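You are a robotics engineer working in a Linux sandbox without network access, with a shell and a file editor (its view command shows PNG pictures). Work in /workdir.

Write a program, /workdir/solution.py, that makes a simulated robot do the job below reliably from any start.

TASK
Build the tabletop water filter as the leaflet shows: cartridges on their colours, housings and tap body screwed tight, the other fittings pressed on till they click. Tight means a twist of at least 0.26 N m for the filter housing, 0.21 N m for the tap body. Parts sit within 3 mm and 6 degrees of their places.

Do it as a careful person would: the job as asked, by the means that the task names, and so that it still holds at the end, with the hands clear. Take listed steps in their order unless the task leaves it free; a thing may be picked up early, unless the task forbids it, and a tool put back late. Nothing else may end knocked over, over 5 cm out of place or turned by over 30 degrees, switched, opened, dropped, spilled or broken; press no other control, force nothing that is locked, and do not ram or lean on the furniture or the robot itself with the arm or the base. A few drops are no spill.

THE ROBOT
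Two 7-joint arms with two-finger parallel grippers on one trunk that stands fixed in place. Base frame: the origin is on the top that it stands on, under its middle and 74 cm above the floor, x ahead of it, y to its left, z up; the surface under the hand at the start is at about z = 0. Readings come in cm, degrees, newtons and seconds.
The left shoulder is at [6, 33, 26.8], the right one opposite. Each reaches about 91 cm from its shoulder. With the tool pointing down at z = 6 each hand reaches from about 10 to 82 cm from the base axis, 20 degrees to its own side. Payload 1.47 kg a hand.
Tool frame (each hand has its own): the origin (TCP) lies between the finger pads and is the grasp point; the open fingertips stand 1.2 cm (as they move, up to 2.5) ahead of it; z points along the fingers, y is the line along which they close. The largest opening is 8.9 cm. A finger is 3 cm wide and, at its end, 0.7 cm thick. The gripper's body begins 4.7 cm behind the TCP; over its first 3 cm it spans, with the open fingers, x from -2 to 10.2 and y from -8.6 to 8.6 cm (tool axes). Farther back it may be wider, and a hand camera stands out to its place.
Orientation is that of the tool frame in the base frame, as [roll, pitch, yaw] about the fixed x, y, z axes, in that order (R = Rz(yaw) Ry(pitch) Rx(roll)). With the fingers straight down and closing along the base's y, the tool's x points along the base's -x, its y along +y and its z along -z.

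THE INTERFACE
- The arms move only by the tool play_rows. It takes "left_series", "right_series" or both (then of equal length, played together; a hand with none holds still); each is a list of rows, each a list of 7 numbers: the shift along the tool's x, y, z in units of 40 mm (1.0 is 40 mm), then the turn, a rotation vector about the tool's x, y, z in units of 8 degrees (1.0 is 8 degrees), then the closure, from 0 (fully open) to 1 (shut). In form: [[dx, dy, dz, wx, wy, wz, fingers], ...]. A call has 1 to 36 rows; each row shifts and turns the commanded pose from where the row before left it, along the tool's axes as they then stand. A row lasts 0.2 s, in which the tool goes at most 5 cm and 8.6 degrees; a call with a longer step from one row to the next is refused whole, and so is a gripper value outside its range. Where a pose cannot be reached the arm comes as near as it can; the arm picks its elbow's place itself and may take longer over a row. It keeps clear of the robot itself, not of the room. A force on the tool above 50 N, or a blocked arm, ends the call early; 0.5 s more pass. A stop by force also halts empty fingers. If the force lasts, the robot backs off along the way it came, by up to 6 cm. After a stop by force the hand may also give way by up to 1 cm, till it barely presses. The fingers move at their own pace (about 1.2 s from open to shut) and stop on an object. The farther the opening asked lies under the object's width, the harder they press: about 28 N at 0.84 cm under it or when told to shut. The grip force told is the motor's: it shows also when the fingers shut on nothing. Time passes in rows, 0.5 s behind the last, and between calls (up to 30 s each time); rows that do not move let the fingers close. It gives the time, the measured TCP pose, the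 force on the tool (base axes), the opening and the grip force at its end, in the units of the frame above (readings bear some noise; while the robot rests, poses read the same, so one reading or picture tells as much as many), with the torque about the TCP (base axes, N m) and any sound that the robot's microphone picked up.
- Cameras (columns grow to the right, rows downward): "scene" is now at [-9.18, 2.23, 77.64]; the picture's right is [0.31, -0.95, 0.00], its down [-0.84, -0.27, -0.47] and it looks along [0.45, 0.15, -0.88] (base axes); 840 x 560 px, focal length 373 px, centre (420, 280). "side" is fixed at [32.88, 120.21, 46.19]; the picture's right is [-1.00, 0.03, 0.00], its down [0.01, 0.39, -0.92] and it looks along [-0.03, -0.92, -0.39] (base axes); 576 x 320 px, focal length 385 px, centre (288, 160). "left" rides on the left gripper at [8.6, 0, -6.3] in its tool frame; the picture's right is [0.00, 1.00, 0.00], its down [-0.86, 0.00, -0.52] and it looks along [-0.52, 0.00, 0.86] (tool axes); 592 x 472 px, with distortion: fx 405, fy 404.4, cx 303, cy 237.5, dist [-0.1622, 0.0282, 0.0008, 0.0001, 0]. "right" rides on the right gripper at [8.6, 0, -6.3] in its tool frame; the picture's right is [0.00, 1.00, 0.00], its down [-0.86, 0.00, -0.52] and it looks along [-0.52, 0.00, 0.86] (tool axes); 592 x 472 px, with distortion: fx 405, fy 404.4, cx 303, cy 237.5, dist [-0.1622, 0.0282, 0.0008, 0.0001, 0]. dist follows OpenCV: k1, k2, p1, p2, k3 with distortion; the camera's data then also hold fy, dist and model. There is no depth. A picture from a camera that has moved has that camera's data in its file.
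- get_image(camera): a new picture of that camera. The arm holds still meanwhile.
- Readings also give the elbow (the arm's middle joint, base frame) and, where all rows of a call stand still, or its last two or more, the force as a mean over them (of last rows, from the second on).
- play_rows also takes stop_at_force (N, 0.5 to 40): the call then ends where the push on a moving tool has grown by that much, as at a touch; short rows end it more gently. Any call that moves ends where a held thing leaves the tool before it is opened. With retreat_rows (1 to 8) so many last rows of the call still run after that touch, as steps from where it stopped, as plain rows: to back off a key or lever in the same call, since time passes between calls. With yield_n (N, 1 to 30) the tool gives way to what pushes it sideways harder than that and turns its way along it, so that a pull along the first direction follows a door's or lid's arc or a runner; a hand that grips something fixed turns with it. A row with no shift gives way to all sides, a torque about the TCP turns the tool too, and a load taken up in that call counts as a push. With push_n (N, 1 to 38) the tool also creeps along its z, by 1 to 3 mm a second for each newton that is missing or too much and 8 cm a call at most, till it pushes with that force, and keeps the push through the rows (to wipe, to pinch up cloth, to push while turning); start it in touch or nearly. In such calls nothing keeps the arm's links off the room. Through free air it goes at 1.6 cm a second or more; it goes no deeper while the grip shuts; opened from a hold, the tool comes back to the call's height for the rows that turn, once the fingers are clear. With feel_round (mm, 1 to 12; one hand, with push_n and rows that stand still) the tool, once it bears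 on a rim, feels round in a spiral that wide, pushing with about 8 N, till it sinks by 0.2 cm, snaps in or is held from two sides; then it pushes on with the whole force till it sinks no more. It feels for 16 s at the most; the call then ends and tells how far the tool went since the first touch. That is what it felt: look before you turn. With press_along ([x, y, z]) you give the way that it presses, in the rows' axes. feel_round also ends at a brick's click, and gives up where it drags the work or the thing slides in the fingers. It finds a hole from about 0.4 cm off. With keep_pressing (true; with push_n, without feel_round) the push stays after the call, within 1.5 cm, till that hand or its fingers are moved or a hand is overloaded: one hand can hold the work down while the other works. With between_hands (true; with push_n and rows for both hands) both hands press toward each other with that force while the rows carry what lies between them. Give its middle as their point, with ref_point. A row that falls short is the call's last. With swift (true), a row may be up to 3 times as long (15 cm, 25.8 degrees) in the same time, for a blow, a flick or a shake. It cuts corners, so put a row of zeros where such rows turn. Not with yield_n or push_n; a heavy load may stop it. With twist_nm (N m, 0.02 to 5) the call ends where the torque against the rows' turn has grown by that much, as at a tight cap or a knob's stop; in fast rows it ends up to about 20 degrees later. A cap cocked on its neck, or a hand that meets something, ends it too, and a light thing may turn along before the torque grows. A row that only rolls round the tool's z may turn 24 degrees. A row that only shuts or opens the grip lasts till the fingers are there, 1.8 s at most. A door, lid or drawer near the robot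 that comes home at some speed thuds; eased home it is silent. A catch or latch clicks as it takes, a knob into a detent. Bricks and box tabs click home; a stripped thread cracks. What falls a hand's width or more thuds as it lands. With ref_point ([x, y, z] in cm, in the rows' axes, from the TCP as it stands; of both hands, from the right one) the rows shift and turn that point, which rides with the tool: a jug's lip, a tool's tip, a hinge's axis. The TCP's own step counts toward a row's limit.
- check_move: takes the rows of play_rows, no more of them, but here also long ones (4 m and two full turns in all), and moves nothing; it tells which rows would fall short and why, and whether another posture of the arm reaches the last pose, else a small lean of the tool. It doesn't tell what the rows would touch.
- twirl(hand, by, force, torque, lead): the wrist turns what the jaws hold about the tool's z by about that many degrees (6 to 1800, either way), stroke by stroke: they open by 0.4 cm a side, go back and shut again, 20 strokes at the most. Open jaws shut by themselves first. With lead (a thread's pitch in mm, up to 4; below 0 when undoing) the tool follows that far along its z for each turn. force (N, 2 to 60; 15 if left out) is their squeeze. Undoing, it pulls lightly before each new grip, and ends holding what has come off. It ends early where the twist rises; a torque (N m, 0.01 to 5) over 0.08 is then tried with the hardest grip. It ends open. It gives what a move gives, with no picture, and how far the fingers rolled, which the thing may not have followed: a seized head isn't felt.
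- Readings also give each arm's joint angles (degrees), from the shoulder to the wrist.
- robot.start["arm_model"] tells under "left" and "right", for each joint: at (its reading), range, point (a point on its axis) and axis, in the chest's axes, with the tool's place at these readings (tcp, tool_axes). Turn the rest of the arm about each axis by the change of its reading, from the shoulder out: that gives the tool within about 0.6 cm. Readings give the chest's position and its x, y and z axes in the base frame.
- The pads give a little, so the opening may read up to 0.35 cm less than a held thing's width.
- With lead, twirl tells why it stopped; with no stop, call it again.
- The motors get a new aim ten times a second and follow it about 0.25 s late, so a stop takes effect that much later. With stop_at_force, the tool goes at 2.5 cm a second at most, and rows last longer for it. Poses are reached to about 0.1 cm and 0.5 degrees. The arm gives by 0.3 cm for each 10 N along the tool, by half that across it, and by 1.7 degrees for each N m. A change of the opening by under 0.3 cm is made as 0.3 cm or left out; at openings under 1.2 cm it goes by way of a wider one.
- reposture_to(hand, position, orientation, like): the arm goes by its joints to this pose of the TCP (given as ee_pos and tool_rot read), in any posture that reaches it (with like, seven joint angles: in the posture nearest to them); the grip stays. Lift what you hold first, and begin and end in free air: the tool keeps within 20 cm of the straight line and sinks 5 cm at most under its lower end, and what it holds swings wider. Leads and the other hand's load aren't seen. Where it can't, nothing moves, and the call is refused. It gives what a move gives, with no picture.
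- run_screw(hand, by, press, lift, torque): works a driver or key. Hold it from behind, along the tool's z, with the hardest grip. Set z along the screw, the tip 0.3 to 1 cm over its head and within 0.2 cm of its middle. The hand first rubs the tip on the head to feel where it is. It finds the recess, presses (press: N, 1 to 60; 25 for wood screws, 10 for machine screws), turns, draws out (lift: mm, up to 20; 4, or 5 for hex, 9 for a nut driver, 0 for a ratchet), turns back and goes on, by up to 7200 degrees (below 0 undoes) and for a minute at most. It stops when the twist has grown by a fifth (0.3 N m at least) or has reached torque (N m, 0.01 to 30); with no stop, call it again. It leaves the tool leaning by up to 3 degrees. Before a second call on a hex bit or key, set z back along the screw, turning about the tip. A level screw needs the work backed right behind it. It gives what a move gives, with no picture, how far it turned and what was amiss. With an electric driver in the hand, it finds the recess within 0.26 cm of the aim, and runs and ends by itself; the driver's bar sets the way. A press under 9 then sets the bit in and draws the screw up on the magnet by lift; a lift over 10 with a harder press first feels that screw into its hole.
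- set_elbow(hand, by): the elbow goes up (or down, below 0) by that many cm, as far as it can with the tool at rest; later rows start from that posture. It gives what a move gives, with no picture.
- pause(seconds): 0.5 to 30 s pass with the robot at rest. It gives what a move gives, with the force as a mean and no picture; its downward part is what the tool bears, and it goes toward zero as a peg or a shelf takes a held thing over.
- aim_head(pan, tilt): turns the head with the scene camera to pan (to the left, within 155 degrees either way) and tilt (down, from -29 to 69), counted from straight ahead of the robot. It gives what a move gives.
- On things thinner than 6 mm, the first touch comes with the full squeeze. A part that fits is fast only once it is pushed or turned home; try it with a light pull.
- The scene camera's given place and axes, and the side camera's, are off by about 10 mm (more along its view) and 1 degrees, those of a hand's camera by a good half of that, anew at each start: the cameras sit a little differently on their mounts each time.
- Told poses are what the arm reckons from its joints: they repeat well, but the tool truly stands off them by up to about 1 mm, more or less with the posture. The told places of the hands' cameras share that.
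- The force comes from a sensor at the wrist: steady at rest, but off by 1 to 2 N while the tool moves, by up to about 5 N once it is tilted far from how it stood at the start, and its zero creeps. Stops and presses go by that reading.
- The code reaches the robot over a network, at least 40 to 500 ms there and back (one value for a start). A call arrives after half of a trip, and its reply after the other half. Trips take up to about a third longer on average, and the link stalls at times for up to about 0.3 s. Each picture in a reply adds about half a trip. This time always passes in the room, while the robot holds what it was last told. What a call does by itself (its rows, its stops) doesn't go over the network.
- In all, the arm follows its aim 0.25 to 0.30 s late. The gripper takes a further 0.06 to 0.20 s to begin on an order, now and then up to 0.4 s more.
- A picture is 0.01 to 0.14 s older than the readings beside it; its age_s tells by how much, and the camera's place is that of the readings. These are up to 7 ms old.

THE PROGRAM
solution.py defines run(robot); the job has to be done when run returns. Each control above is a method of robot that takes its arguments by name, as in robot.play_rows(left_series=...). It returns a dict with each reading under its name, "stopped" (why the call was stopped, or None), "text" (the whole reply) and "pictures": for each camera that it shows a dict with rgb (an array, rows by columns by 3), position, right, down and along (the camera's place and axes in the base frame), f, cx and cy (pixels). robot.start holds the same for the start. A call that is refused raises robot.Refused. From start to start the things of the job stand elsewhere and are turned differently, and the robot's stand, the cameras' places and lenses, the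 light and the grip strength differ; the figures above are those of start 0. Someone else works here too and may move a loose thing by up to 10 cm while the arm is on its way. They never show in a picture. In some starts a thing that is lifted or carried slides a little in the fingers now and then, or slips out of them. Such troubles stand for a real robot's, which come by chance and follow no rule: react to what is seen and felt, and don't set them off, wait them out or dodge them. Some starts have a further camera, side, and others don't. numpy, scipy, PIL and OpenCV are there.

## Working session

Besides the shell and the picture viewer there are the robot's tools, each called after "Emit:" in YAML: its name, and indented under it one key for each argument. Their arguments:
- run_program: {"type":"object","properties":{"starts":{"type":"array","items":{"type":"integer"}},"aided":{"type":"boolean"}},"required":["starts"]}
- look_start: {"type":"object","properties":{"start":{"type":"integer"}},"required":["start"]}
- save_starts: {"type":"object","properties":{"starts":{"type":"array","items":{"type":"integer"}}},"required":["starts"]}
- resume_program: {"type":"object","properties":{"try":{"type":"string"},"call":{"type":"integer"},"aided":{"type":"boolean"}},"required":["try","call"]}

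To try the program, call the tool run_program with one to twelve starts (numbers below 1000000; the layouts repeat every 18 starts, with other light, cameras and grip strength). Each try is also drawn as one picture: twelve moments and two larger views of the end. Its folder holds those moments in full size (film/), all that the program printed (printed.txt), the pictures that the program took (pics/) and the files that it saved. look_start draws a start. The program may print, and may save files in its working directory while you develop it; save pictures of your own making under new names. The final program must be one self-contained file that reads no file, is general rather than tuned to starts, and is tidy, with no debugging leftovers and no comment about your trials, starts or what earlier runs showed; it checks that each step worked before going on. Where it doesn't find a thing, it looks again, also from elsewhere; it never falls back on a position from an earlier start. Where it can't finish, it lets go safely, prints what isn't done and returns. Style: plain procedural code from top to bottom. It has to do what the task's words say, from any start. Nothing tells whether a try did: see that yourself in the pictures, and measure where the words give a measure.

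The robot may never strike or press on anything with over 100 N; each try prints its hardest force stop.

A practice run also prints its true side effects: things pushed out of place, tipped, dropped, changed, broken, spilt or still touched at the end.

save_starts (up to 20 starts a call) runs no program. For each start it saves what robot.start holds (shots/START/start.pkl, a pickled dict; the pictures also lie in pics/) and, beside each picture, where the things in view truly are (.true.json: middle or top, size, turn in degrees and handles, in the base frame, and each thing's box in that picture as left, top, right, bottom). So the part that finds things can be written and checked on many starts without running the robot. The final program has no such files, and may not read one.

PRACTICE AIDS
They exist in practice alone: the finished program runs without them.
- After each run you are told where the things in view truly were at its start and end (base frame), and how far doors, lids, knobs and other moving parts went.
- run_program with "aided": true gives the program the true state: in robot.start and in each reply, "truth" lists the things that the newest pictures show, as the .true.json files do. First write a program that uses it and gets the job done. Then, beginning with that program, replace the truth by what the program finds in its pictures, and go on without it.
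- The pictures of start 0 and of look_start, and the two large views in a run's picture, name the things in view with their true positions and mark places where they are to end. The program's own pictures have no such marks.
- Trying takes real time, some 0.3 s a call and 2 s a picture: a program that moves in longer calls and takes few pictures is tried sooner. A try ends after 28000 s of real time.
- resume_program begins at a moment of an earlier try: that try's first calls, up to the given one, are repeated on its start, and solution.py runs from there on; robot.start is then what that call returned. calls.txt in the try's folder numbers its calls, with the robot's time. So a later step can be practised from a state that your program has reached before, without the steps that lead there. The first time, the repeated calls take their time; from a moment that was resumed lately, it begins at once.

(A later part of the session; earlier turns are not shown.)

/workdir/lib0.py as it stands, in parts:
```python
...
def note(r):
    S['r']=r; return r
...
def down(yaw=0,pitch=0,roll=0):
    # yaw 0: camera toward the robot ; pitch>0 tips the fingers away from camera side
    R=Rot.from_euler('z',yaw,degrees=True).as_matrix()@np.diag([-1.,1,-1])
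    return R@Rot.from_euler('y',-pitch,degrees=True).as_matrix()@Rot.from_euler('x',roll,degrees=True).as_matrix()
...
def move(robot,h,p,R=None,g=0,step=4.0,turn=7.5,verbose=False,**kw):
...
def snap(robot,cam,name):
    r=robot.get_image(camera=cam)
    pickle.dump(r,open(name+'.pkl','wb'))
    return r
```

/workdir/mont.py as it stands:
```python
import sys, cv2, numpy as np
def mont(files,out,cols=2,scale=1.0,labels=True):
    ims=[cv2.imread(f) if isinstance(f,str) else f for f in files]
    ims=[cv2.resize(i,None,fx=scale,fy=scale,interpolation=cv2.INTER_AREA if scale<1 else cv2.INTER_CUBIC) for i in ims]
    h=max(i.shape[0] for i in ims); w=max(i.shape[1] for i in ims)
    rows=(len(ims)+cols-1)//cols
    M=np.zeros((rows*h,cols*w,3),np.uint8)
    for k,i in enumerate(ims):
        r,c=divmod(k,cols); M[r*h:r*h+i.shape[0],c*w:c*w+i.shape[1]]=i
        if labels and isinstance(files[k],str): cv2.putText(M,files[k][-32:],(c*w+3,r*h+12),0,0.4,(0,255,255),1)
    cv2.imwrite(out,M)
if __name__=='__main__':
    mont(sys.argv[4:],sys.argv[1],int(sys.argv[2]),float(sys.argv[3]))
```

View /workdir/v/a.png

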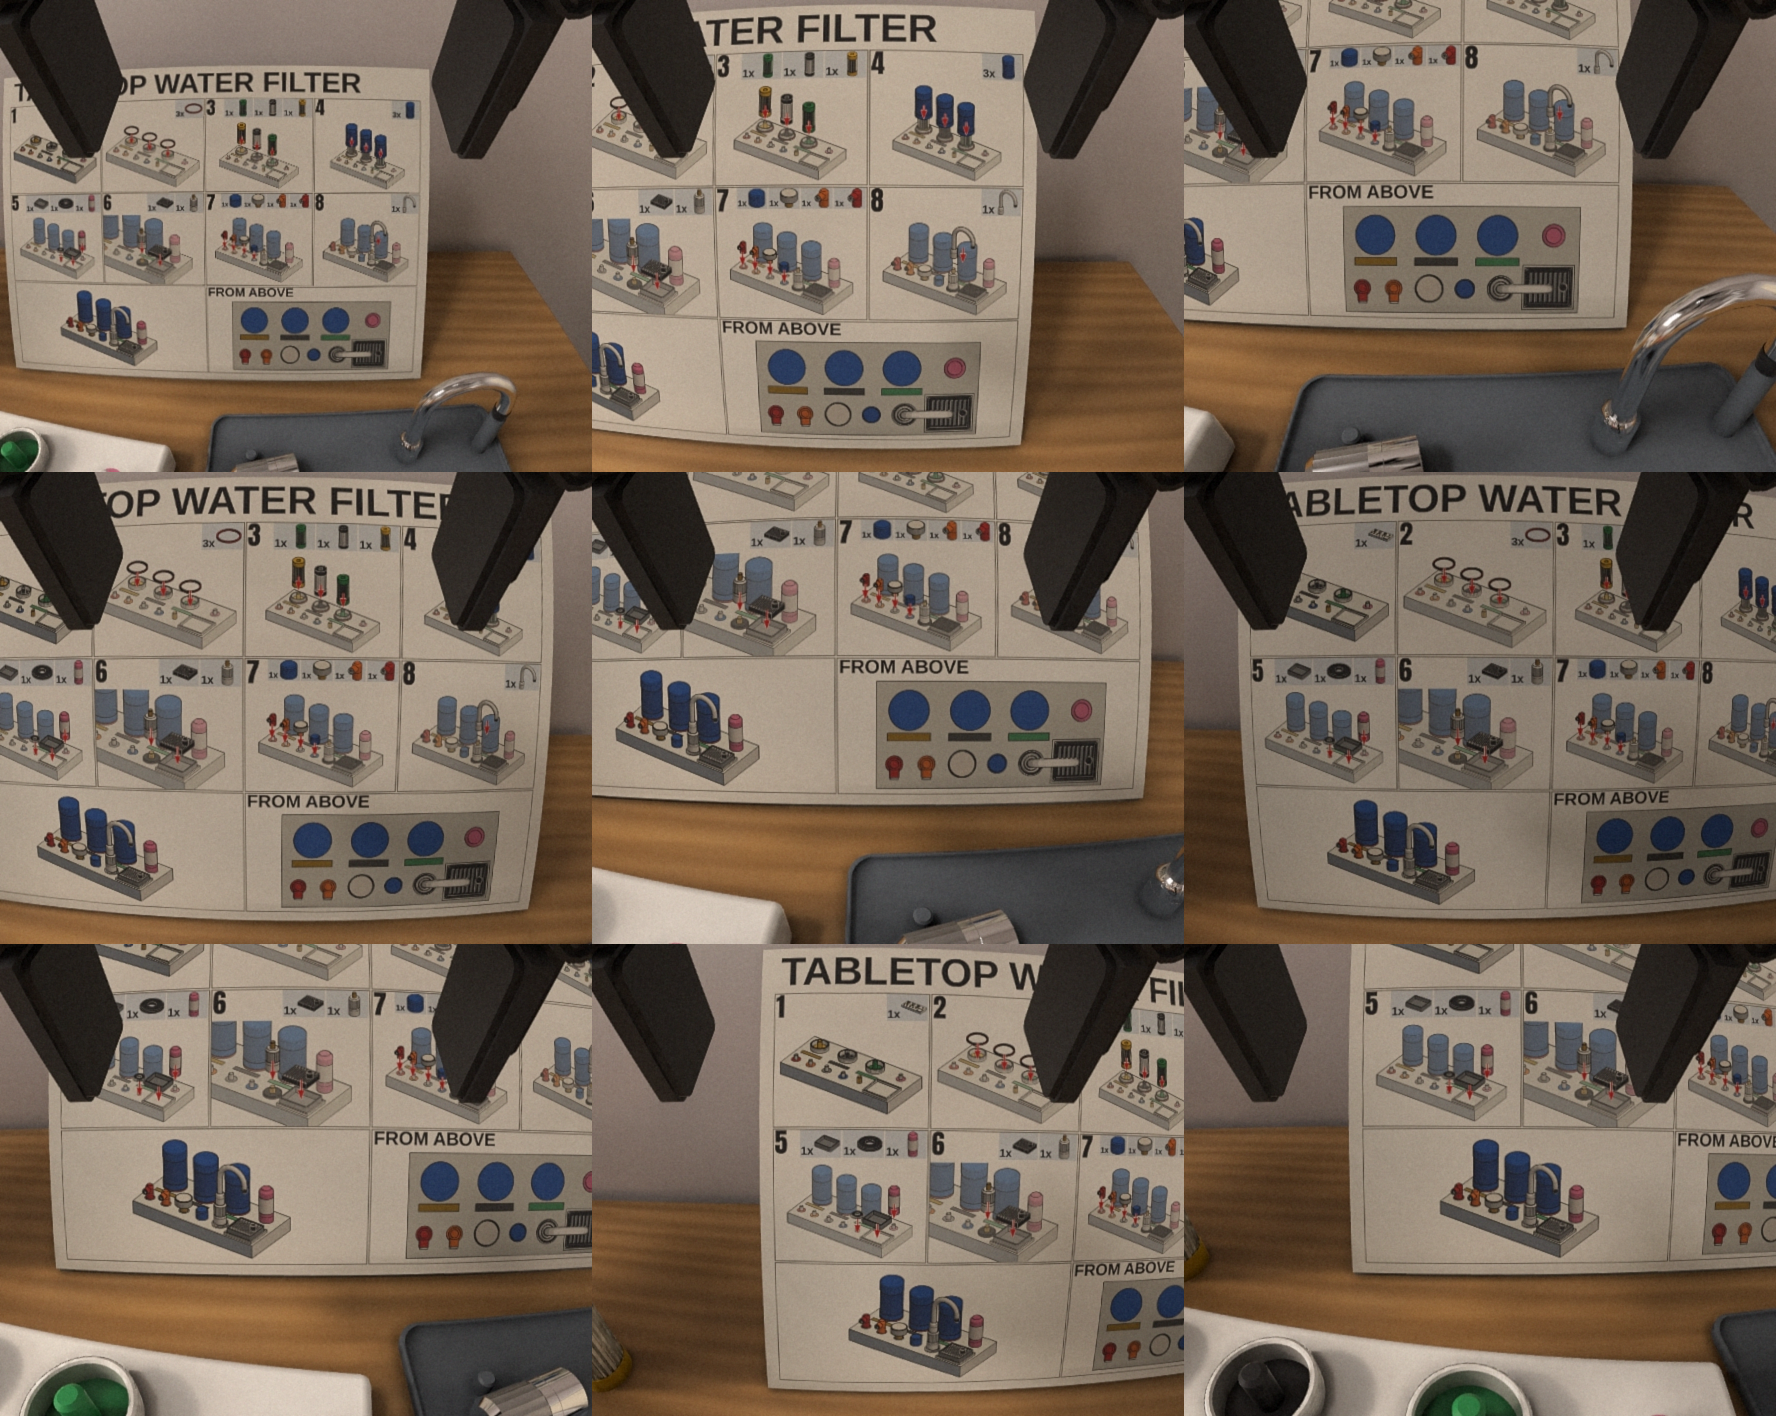

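```bash
cd /workdir
cat >> lib0.py <<'E'
CAMP=np.array([8.6,0,-6.3]); CAMA=np.array([-0.516,0,0.8566])
def lookat(robot,h,target,dist,yaw,pitch,name,g=0,off=0):
    R=down(yaw,pitch)
    a=Rot.from_euler('y',-off,degrees=True).as_matrix()@CAMA
    p=np.array(target,float)-R@(a*dist+CAMP)
    print(name,p.round(1))
    move(robot,h,p,R,g)
    return snap(robot,h,name)
E
cat > solution.py <<'E'
import sys; sys.path.insert(0,'/workdir')
from lib0 import *
def run(robot):
    note(robot.start)
    move(robot,'right',[38,-5,32],down(0,25))
    for k,p in enumerate([(49,-7,14),(49,10,14),(52,-8,21),(52,0,21),(52,7,21),(52,14,21)]):
        move(robot,'right',p,down(0,22)); snap(robot,'right','l%d'%k)
    move(robot,'right',[38,5,25],down(0,0))
    # base from above
    for k,y in enumerate((10,21,31)):
        lookat(robot,'right',(37.6,y,4),22,0,-20,'b%d'%k)
    lookat(robot,'right',(37.6,21,4),36,0,-30,'b3')
    move(robot,'right',[30,5,25],down(0,0))
    for k,y in enumerate((9,19,29)):
        lookat(robot,'right',(37.6,y,4),22,0,25,'c%d'%k,off=10)
    move(robot,'right',[30,0,25],down(0,0))
E
```

```text
(no output)
```

Emit:
run_program:
  starts: [0]

```text
start 0: the program ran to its end; ended at 37 s after 30 calls; force stops 0; side effects: none; picture: runs/003_start0/film.png
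truly, at the start (base frame, cm): filter base middle [37.6, 21.1, 3.1], turned -96.0 degrees; sealing ring middle [26.4, 63.6, 1.4], turned -90.0 degrees; yellow cartridge middle [52.2, 36.7, 4.6], turned 145.0 degrees; sealing ring middle [26.4, 55.0, 1.4], turned -90.0 degrees; black cartridge middle [35.4, 73.8, 4.6], turned 71.0 degrees; sealing ring middle [26.4, 46.4, 1.4], turned -90.0 degrees; green cartridge middle [35.0, 55.0, 5.1], turned -90.0 degrees; tap washer middle [26.9, -20.6, 1.5], turned -88.0 degrees; drip well middle [35.2, -20.4, 1.4], turned -88.0 degrees; drip grid middle [34.9, -11.1, 1.8], turned -88.0 degrees; filter housing middle [56.1, 61.2, 2.8], turned -133.0 degrees; filter housing middle [43.6, 55.0, 5.6], turned -90.0 degrees; filter housing middle [41.2, 49.9, 3.3], turned 56.0 degrees; red elbow middle [20.3, 31.5, 0.8], turned -48.0 degrees; orange elbow middle [24.0, -3.2, 1.4], turned 9.0 degrees; pressure gauge middle [12.0, -4.8, 1.7], turned 151.0 degrees
truly, at the end (base frame, cm): filter base middle [37.6, 21.1, 3.1], turned -96.0 degrees; sealing ring middle [26.4, 63.6, 1.4], turned -90.0 degrees; yellow cartridge middle [52.2, 36.7, 4.6], turned 145.0 degrees; sealing ring middle [26.4, 55.0, 1.4], turned -90.0 degrees; black cartridge middle [35.4, 73.8, 4.6], turned 71.0 degrees; sealing ring middle [26.4, 46.4, 1.4], turned -90.0 degrees; green cartridge middle [35.0, 55.0, 5.1], turned -90.0 degrees; tap washer middle [26.9, -20.6, 1.5], turned -88.0 degrees; drip well middle [35.2, -20.4, 1.4], turned -88.0 degrees; drip grid middle [34.9, -11.1, 1.8], turned -88.0 degrees; filter housing middle [56.1, 61.2, 2.8], turned -133.0 degrees; filter housing middle [43.6, 55.0, 5.6], turned -90.0 degrees; filter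 housing middle [41.2, 49.9, 3.3], turned 56.0 degrees; red elbow middle [20.3, 31.5, 0.8], turned -48.0 degrees; orange elbow middle [24.0, -3.2, 1.4], turned 9.0 degrees; pressure gauge middle [12.0, -4.8, 1.7], turned 151.0 degrees
b0 [39.3 10.  16.7]
b1 [39.3 21.  16.7]
b2 [39.3 31.  16.7]
b3 [41.2 21.  30.2]
c0 [27.9  9.  10.9]
c1 [27.9 19.  10.9]
c2 [27.9 29.  10.9]
```

```bash
cd /workdir && cat > u.py <<'E'
import pickle,cv2,glob,numpy as np
from mont import mont
def pic(run,name):
    d=glob.glob(f'/workdir/runs/{run:03d}_*')[0]
    r=pickle.load(open(f'{d}/{name}.pkl','rb')); return list(r['pictures'].values())[0]
def bgr(p,rot=True):
    i=np.ascontiguousarray(p['rgb'][...,::-1]); return cv2.rotate(i,cv2.ROTATE_180) if rot else i
E
python3 - <<'E'
from u import *
mont([bgr(pic(3,'l%d'%k)) for k in range(6)],'v/a.png',3,1.1)
mont([bgr(pic(3,n)) for n in 'b0 b1 b2 c0 c1 c2'.split()],'v/b.png',3,1.1)
E
```

```text
(no output)
```

View /workdir/v/a.png

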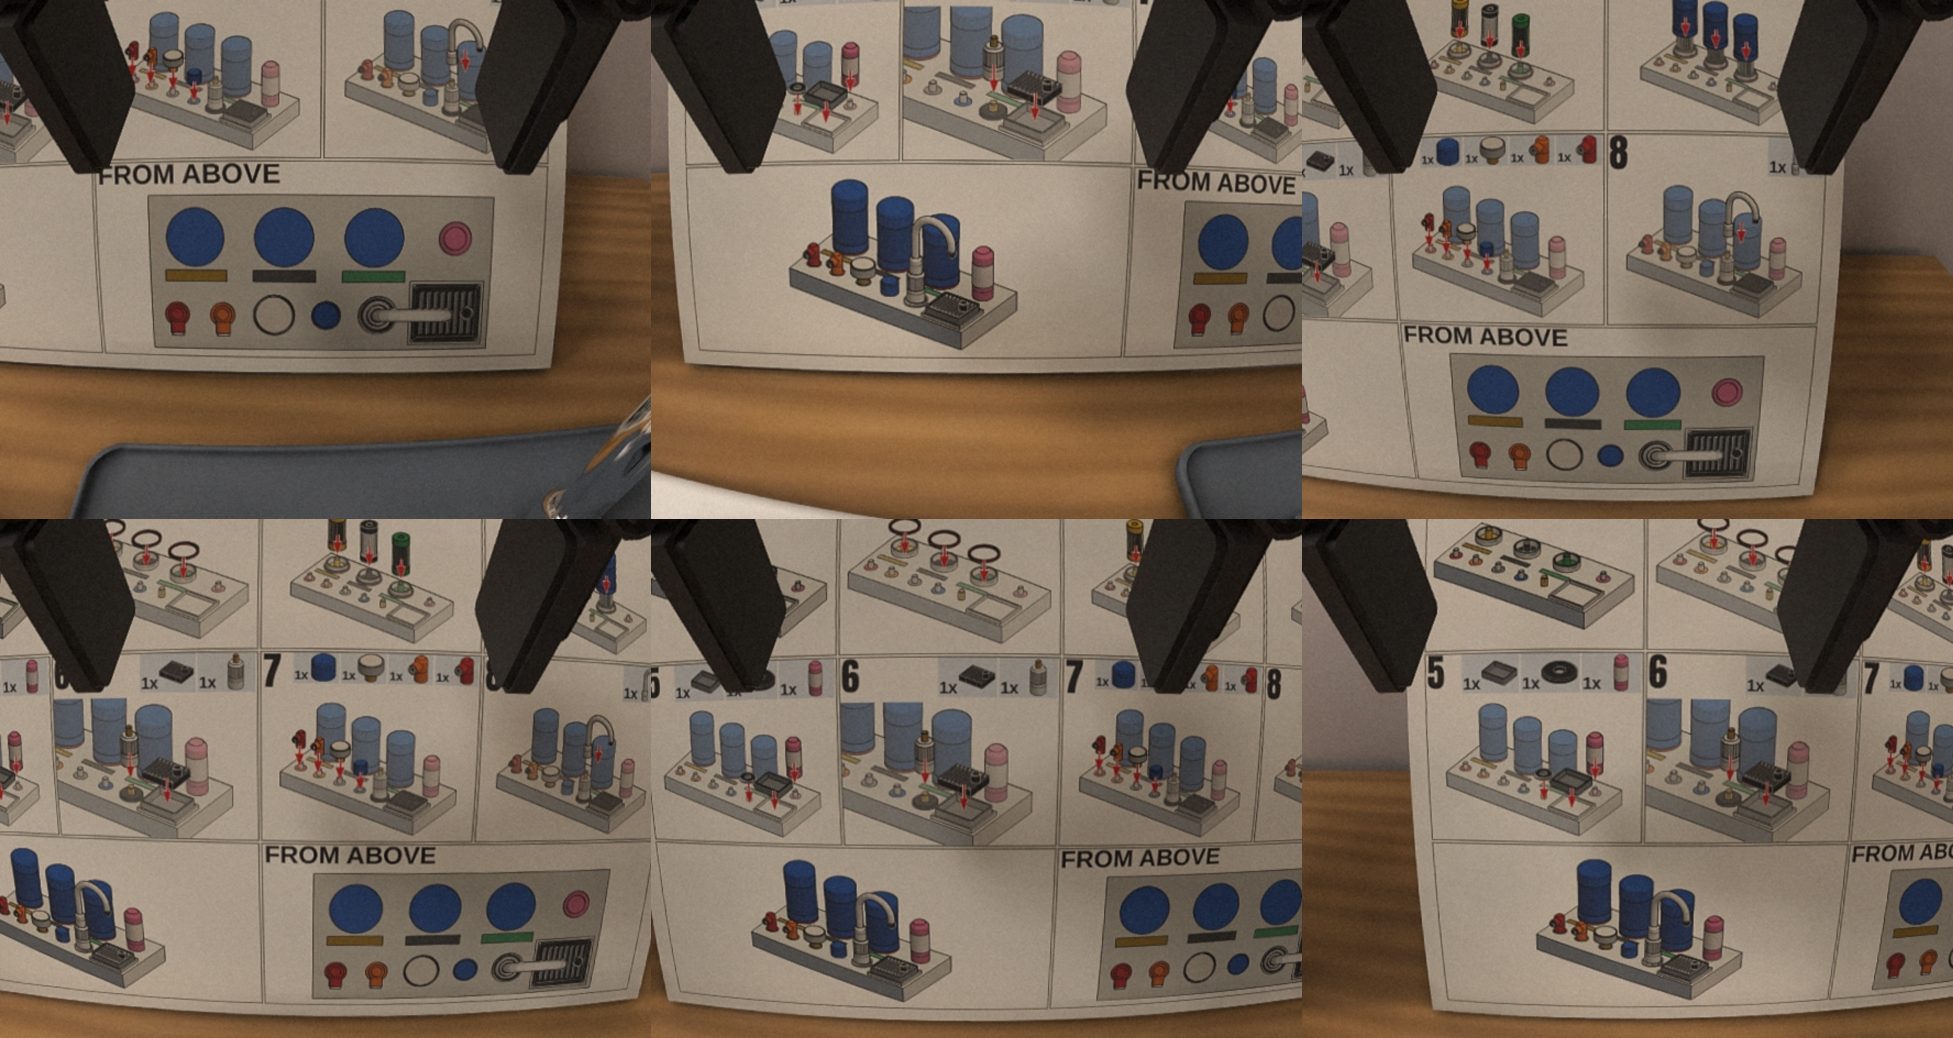

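View /workdir/v/b.png

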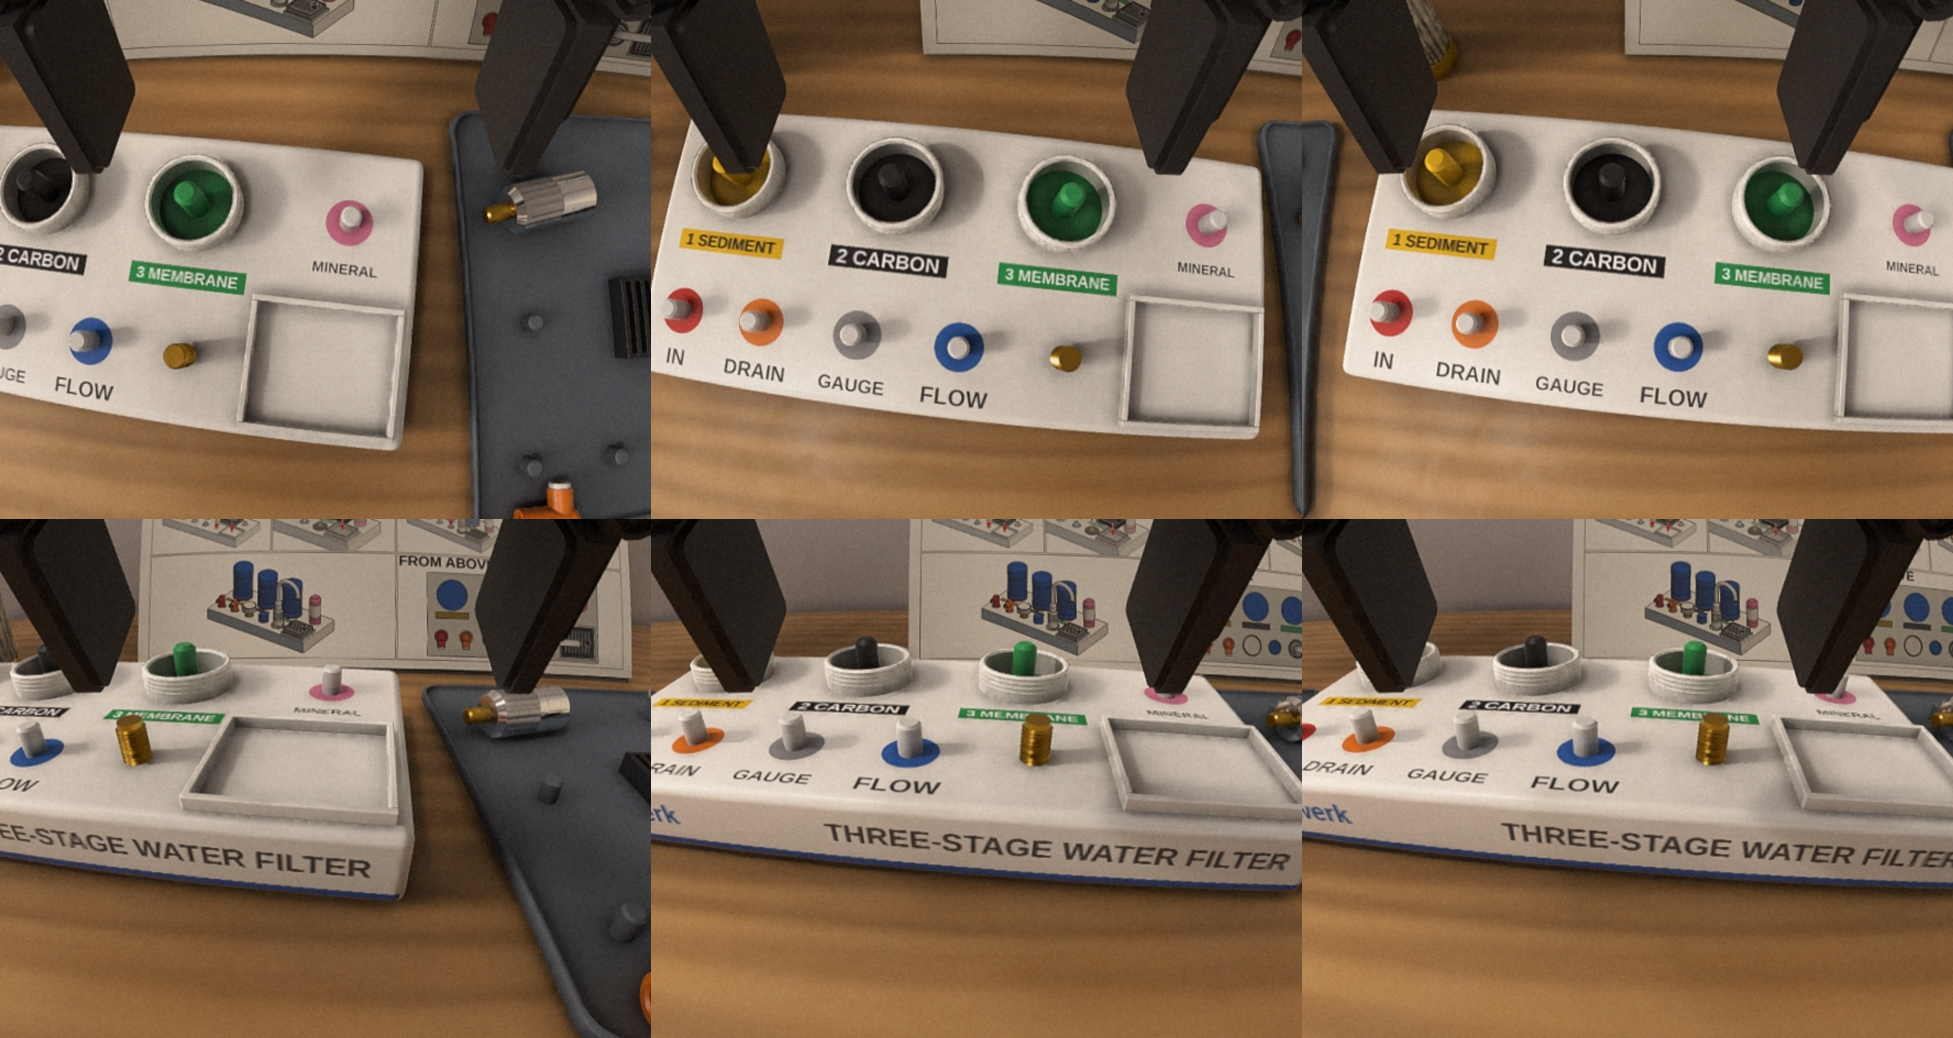

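View /workdir/runs/003_start0/film.png

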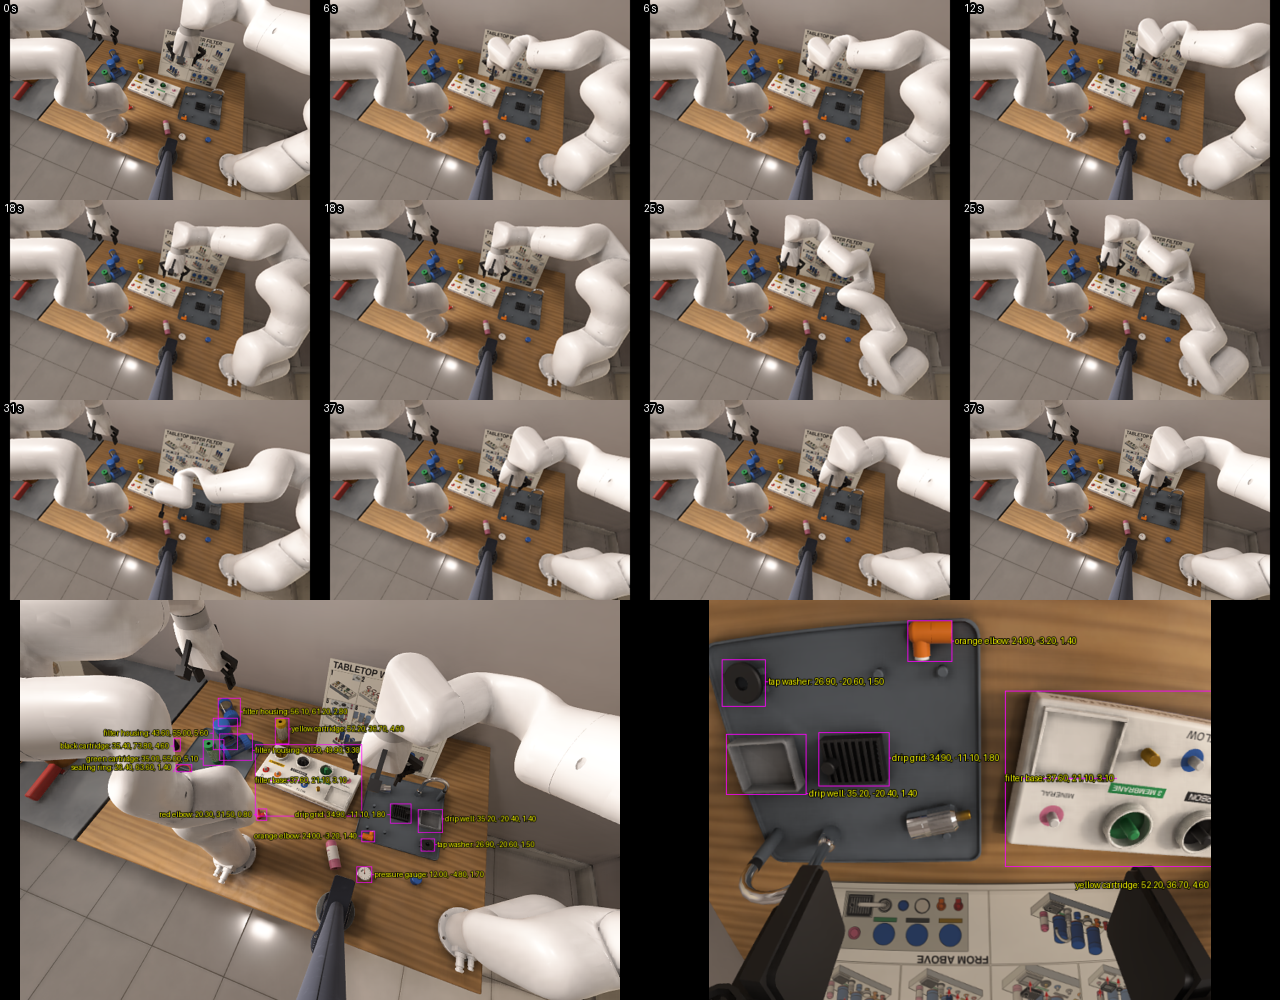

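```bash
cd /workdir && cat >> u.py <<'E'
def ray(p,uv):
    uv=np.array(uv,float).reshape(-1,1,2)
    K=np.array([[p['f'],0,p['cx']],[0,p.get('fy',p['f']),p['cy']],[0,0,1.]])
    n=cv2.undistortPointsIter(uv,K,np.array(p.get('dist',np.zeros(5)),float),None,None,(3,40,1e-6)).reshape(-1,2)
    return n[:,:1]*p['right']+n[:,1:]*p['down']+p['along']
def onz(p,uv,z):
    d=ray(p,uv); return p['position']+d*((z-p['position'][2])/d[:,2:3])
def proj(p,X):
    X=np.array(X,float).reshape(-1,3)-p['position']
    c=np.stack([X@p['right'],X@p['down'],X@p['along']],1)
    x,y=c[:,0]/c[:,2],c[:,1]/c[:,2]
    k1,k2,p1,p2,k3=p.get('dist',np.zeros(5)); r=x*x+y*y; f=1+k1*r+k2*r*r+k3*r**3
    xd=x*f+2*p1*x*y+p2*(r+2*x*x); yd=y*f+p1*(r+2*y*y)+2*p2*x*y
    return np.stack([xd*p['f']+p['cx'],yd*p.get('fy',p['f'])+p['cy']],1)
def start(s): return pickle.load(open(f'/workdir/shots/{s}/start.pkl','rb'))
E
python3 - <<'E'
from u import *
p=start(0)['pictures']['scene']
for n,uv,z in [('pink',(438,357),1.5),('flow',(554,392),1.5),('tap',(506,263),1.5),('spout foot',(560,268),2),('spout end',(590,280),0.5),('gauge',(482,382),3.4),('leafL',(416,207),0),('leafR',(574,249),0)]: print(n,onz(p,uv,z).round(1))
E
cat > solution.py <<'E'
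import sys; sys.path.insert(0,'/workdir')
from lib0 import *
def run(robot):
    note(robot.start)
    h='right'
    move(robot,h,[36,-2,24],down(0,0))
    lookat(robot,h,(43,-2.5,1.7),13,0,0,'tap0',off=8)
    move(robot,h,[36,-2,20],down(0,0))
    lookat(robot,h,(43,-2.5,1.7),15,90,10,'tap1',off=8)
    move(robot,h,[30,-10,22],down(0,0))
    lookat(robot,h,(44,-17,6),20,0,28,'spout0',off=10)
    lookat(robot,h,(35,-11,2),13,0,10,'grid0',off=10)
    lookat(robot,h,(35,-20.4,1.5),13,0,10,'well0',off=10)
    move(robot,h,[30,-15,16],down(0,0))
    lookat(robot,h,(31,-15,1),26,0,-25,'tray0',off=5)
    move(robot,h,[30,-15,20],down(90,0))
    lookat(robot,h,(26.9,-20.6,1.5),13,90,12,'wash0',off=10)
    move(robot,h,[25,-10,16],down(90,0))
    lookat(robot,h,(24,-3.2,1.4),12,90,10,'or0',off=10)
    lookat(robot,h,(24,-3.2,1.4),14,90,-15,'or1',off=10)
    move(robot,h,[20,-10,16],down(90,0))
    lookat(robot,h,(13,-4.8,1.7),14,110,18,'gau0',off=10)
    move(robot,h,[20,-5,16],down(120,0))
    lookat(robot,h,(16,5,1.5),16,120,0,'pink0',off=10)
    move(robot,h,[25,-5,16],down(180,0))
    lookat(robot,h,(16,5,1.5),15,180,15,'pink1',off=10)
    move(robot,h,[25,-10,16],down(180,0))
    lookat(robot,h,(15,-19,1),14,200,12,'flow0',off=10)
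    move(robot,h,[28,-15,25],down(180,0))
    h='left'
    move(robot,h,[32,52,25],down(0,0))
    lookat(robot,h,(26.4,55,1.4),22,0,-20,'ring0',off=5)
    move(robot,h,[26,55,22],down(90,0))
    lookat(robot,h,(26.4,63.6,1.4),14,90,20,'ring1',off=10)
    move(robot,h,[32,52,25],down(90,0))
    move(robot,h,[36,52,25],down(0,0))
    lookat(robot,h,(41,52,5),22,0,-10,'hou0',off=8)
    lookat(robot,h,(56,61,3),22,20,5,'hou1',off=8)
    move(robot,h,[42,42,22],down(-30,0))
    lookat(robot,h,(52.2,36.7,5),19,-40,20,'yel0',off=10)
    move(robot,h,[42,50,28],down(0,0))
E
```

```text
pink [[13.6  5.7  1.5]]
flow [[ 14.  -18.3   1.5]]
tap [[40.5 -3.   1.5]]
spout foot [[ 42.8 -15.3   2. ]]
spout end [[ 42.7 -22.8   0.5]]
gauge [[10.9 -4.   3.4]]
leafL [[51.1 23.1  0. ]]
leafR [[ 50.7 -18.3   0. ]]
```

Emit:
run_program:
  starts: [0]

```text
start 0: the program ran to its end; ended at 75 s after 53 calls; force stops 0; side effects: none; picture: runs/004_start0/film.png
truly, at the start (base frame, cm): filter base middle [37.6, 21.1, 3.1], turned -96.0 degrees; sealing ring middle [26.4, 63.6, 1.4], turned -90.0 degrees; yellow cartridge middle [52.2, 36.7, 4.6], turned 145.0 degrees; sealing ring middle [26.4, 55.0, 1.4], turned -90.0 degrees; black cartridge middle [35.4, 73.8, 4.6], turned 71.0 degrees; sealing ring middle [26.4, 46.4, 1.4], turned -90.0 degrees; green cartridge middle [35.0, 55.0, 5.1], turned -90.0 degrees; tap washer middle [26.9, -20.6, 1.5], turned -88.0 degrees; drip well middle [35.2, -20.4, 1.4], turned -88.0 degrees; drip grid middle [34.9, -11.1, 1.8], turned -88.0 degrees; filter housing middle [56.1, 61.2, 2.8], turned -133.0 degrees; filter housing middle [43.6, 55.0, 5.6], turned -90.0 degrees; filter housing middle [41.2, 49.9, 3.3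], turned 56.0 degrees; red elbow middle [20.3, 31.5, 0.8], turned -48.0 degrees; orange elbow middle [24.0, -3.2, 1.4], turned 9.0 degrees; pressure gauge middle [12.0, -4.8, 1.7], turned 151.0 degrees
truly, at the end (base frame, cm): filter base middle [37.6, 21.1, 3.1], turned -96.0 degrees; sealing ring middle [26.4, 63.6, 1.4], turned -90.0 degrees; yellow cartridge middle [52.2, 36.7, 4.6], turned 145.0 degrees; sealing ring middle [26.4, 55.0, 1.4], turned -90.0 degrees; black cartridge middle [35.4, 73.8, 4.6], turned 71.0 degrees; sealing ring middle [26.4, 46.4, 1.4], turned -90.0 degrees; green cartridge middle [35.0, 55.0, 5.1], turned -90.0 degrees; tap washer middle [26.9, -20.6, 1.5], turned -88.0 degrees; drip well middle [35.2, -20.4, 1.4], turned -88.0 degrees; drip grid middle [34.9, -11.1, 1.8], turned -88.0 degrees; filter housing middle [56.1, 61.2, 2.8], turned -133.0 degrees; filter housing middle [43.6, 55.0, 5.6], turned -90.0 degrees; filter housing middle [41.2, 49.9, 3.3], turned 56.0 degrees; red elbow middle [20.3, 31.5, 0.8], turned -48.0 degrees; orange elbow middle [24.0, -3.2, 1.4], turned 9.0 degrees; pressure gauge middle [12.0, -4.8, 1.7], turned 151.0 degrees
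tap0 [43.4 -2.5  5.5]
tap1 [43.  -4.3  6.8]
spout0 [ 35.9 -17.   11.6]
grid0 [ 34.5 -11.    5.5]
well0 [ 34.5 -20.4   5. ]
tray0 [ 31.1 -15.   17.2]
wash0 [ 26.9 -21.3   4.9]
or0 [24.  -3.   4.2]
or1 [24.  -2.7  5.7]
gau0 [13.6 -6.6  5.6]
pink0 [17.   3.3  7.3]
pink1 [18.5  5.   6. ]
flow0 [ 16.4 -18.5   5. ]
ring0 [26.2 55.  13.7]
ring1 [26.4 61.6  5.2]
hou0 [37.7 52.  16.5]
hou1 [50.2 58.9 13.3]
yel0 [47.3 40.8 11.2]
```

```bash
cd /workdir && python3 - <<'E'
from u import *
mont([bgr(pic(4,n)) for n in 'tap0 tap1 spout0 grid0 well0 tray0 wash0 or0 or1'.split()],'v/a.png',3,1)
mont([bgr(pic(4,n)) for n in 'gau0 pink0 pink1 flow0 ring0 ring1 hou0 hou1 yel0'.split()],'v/b.png',3,1)
E
```

```text
(no output)
```

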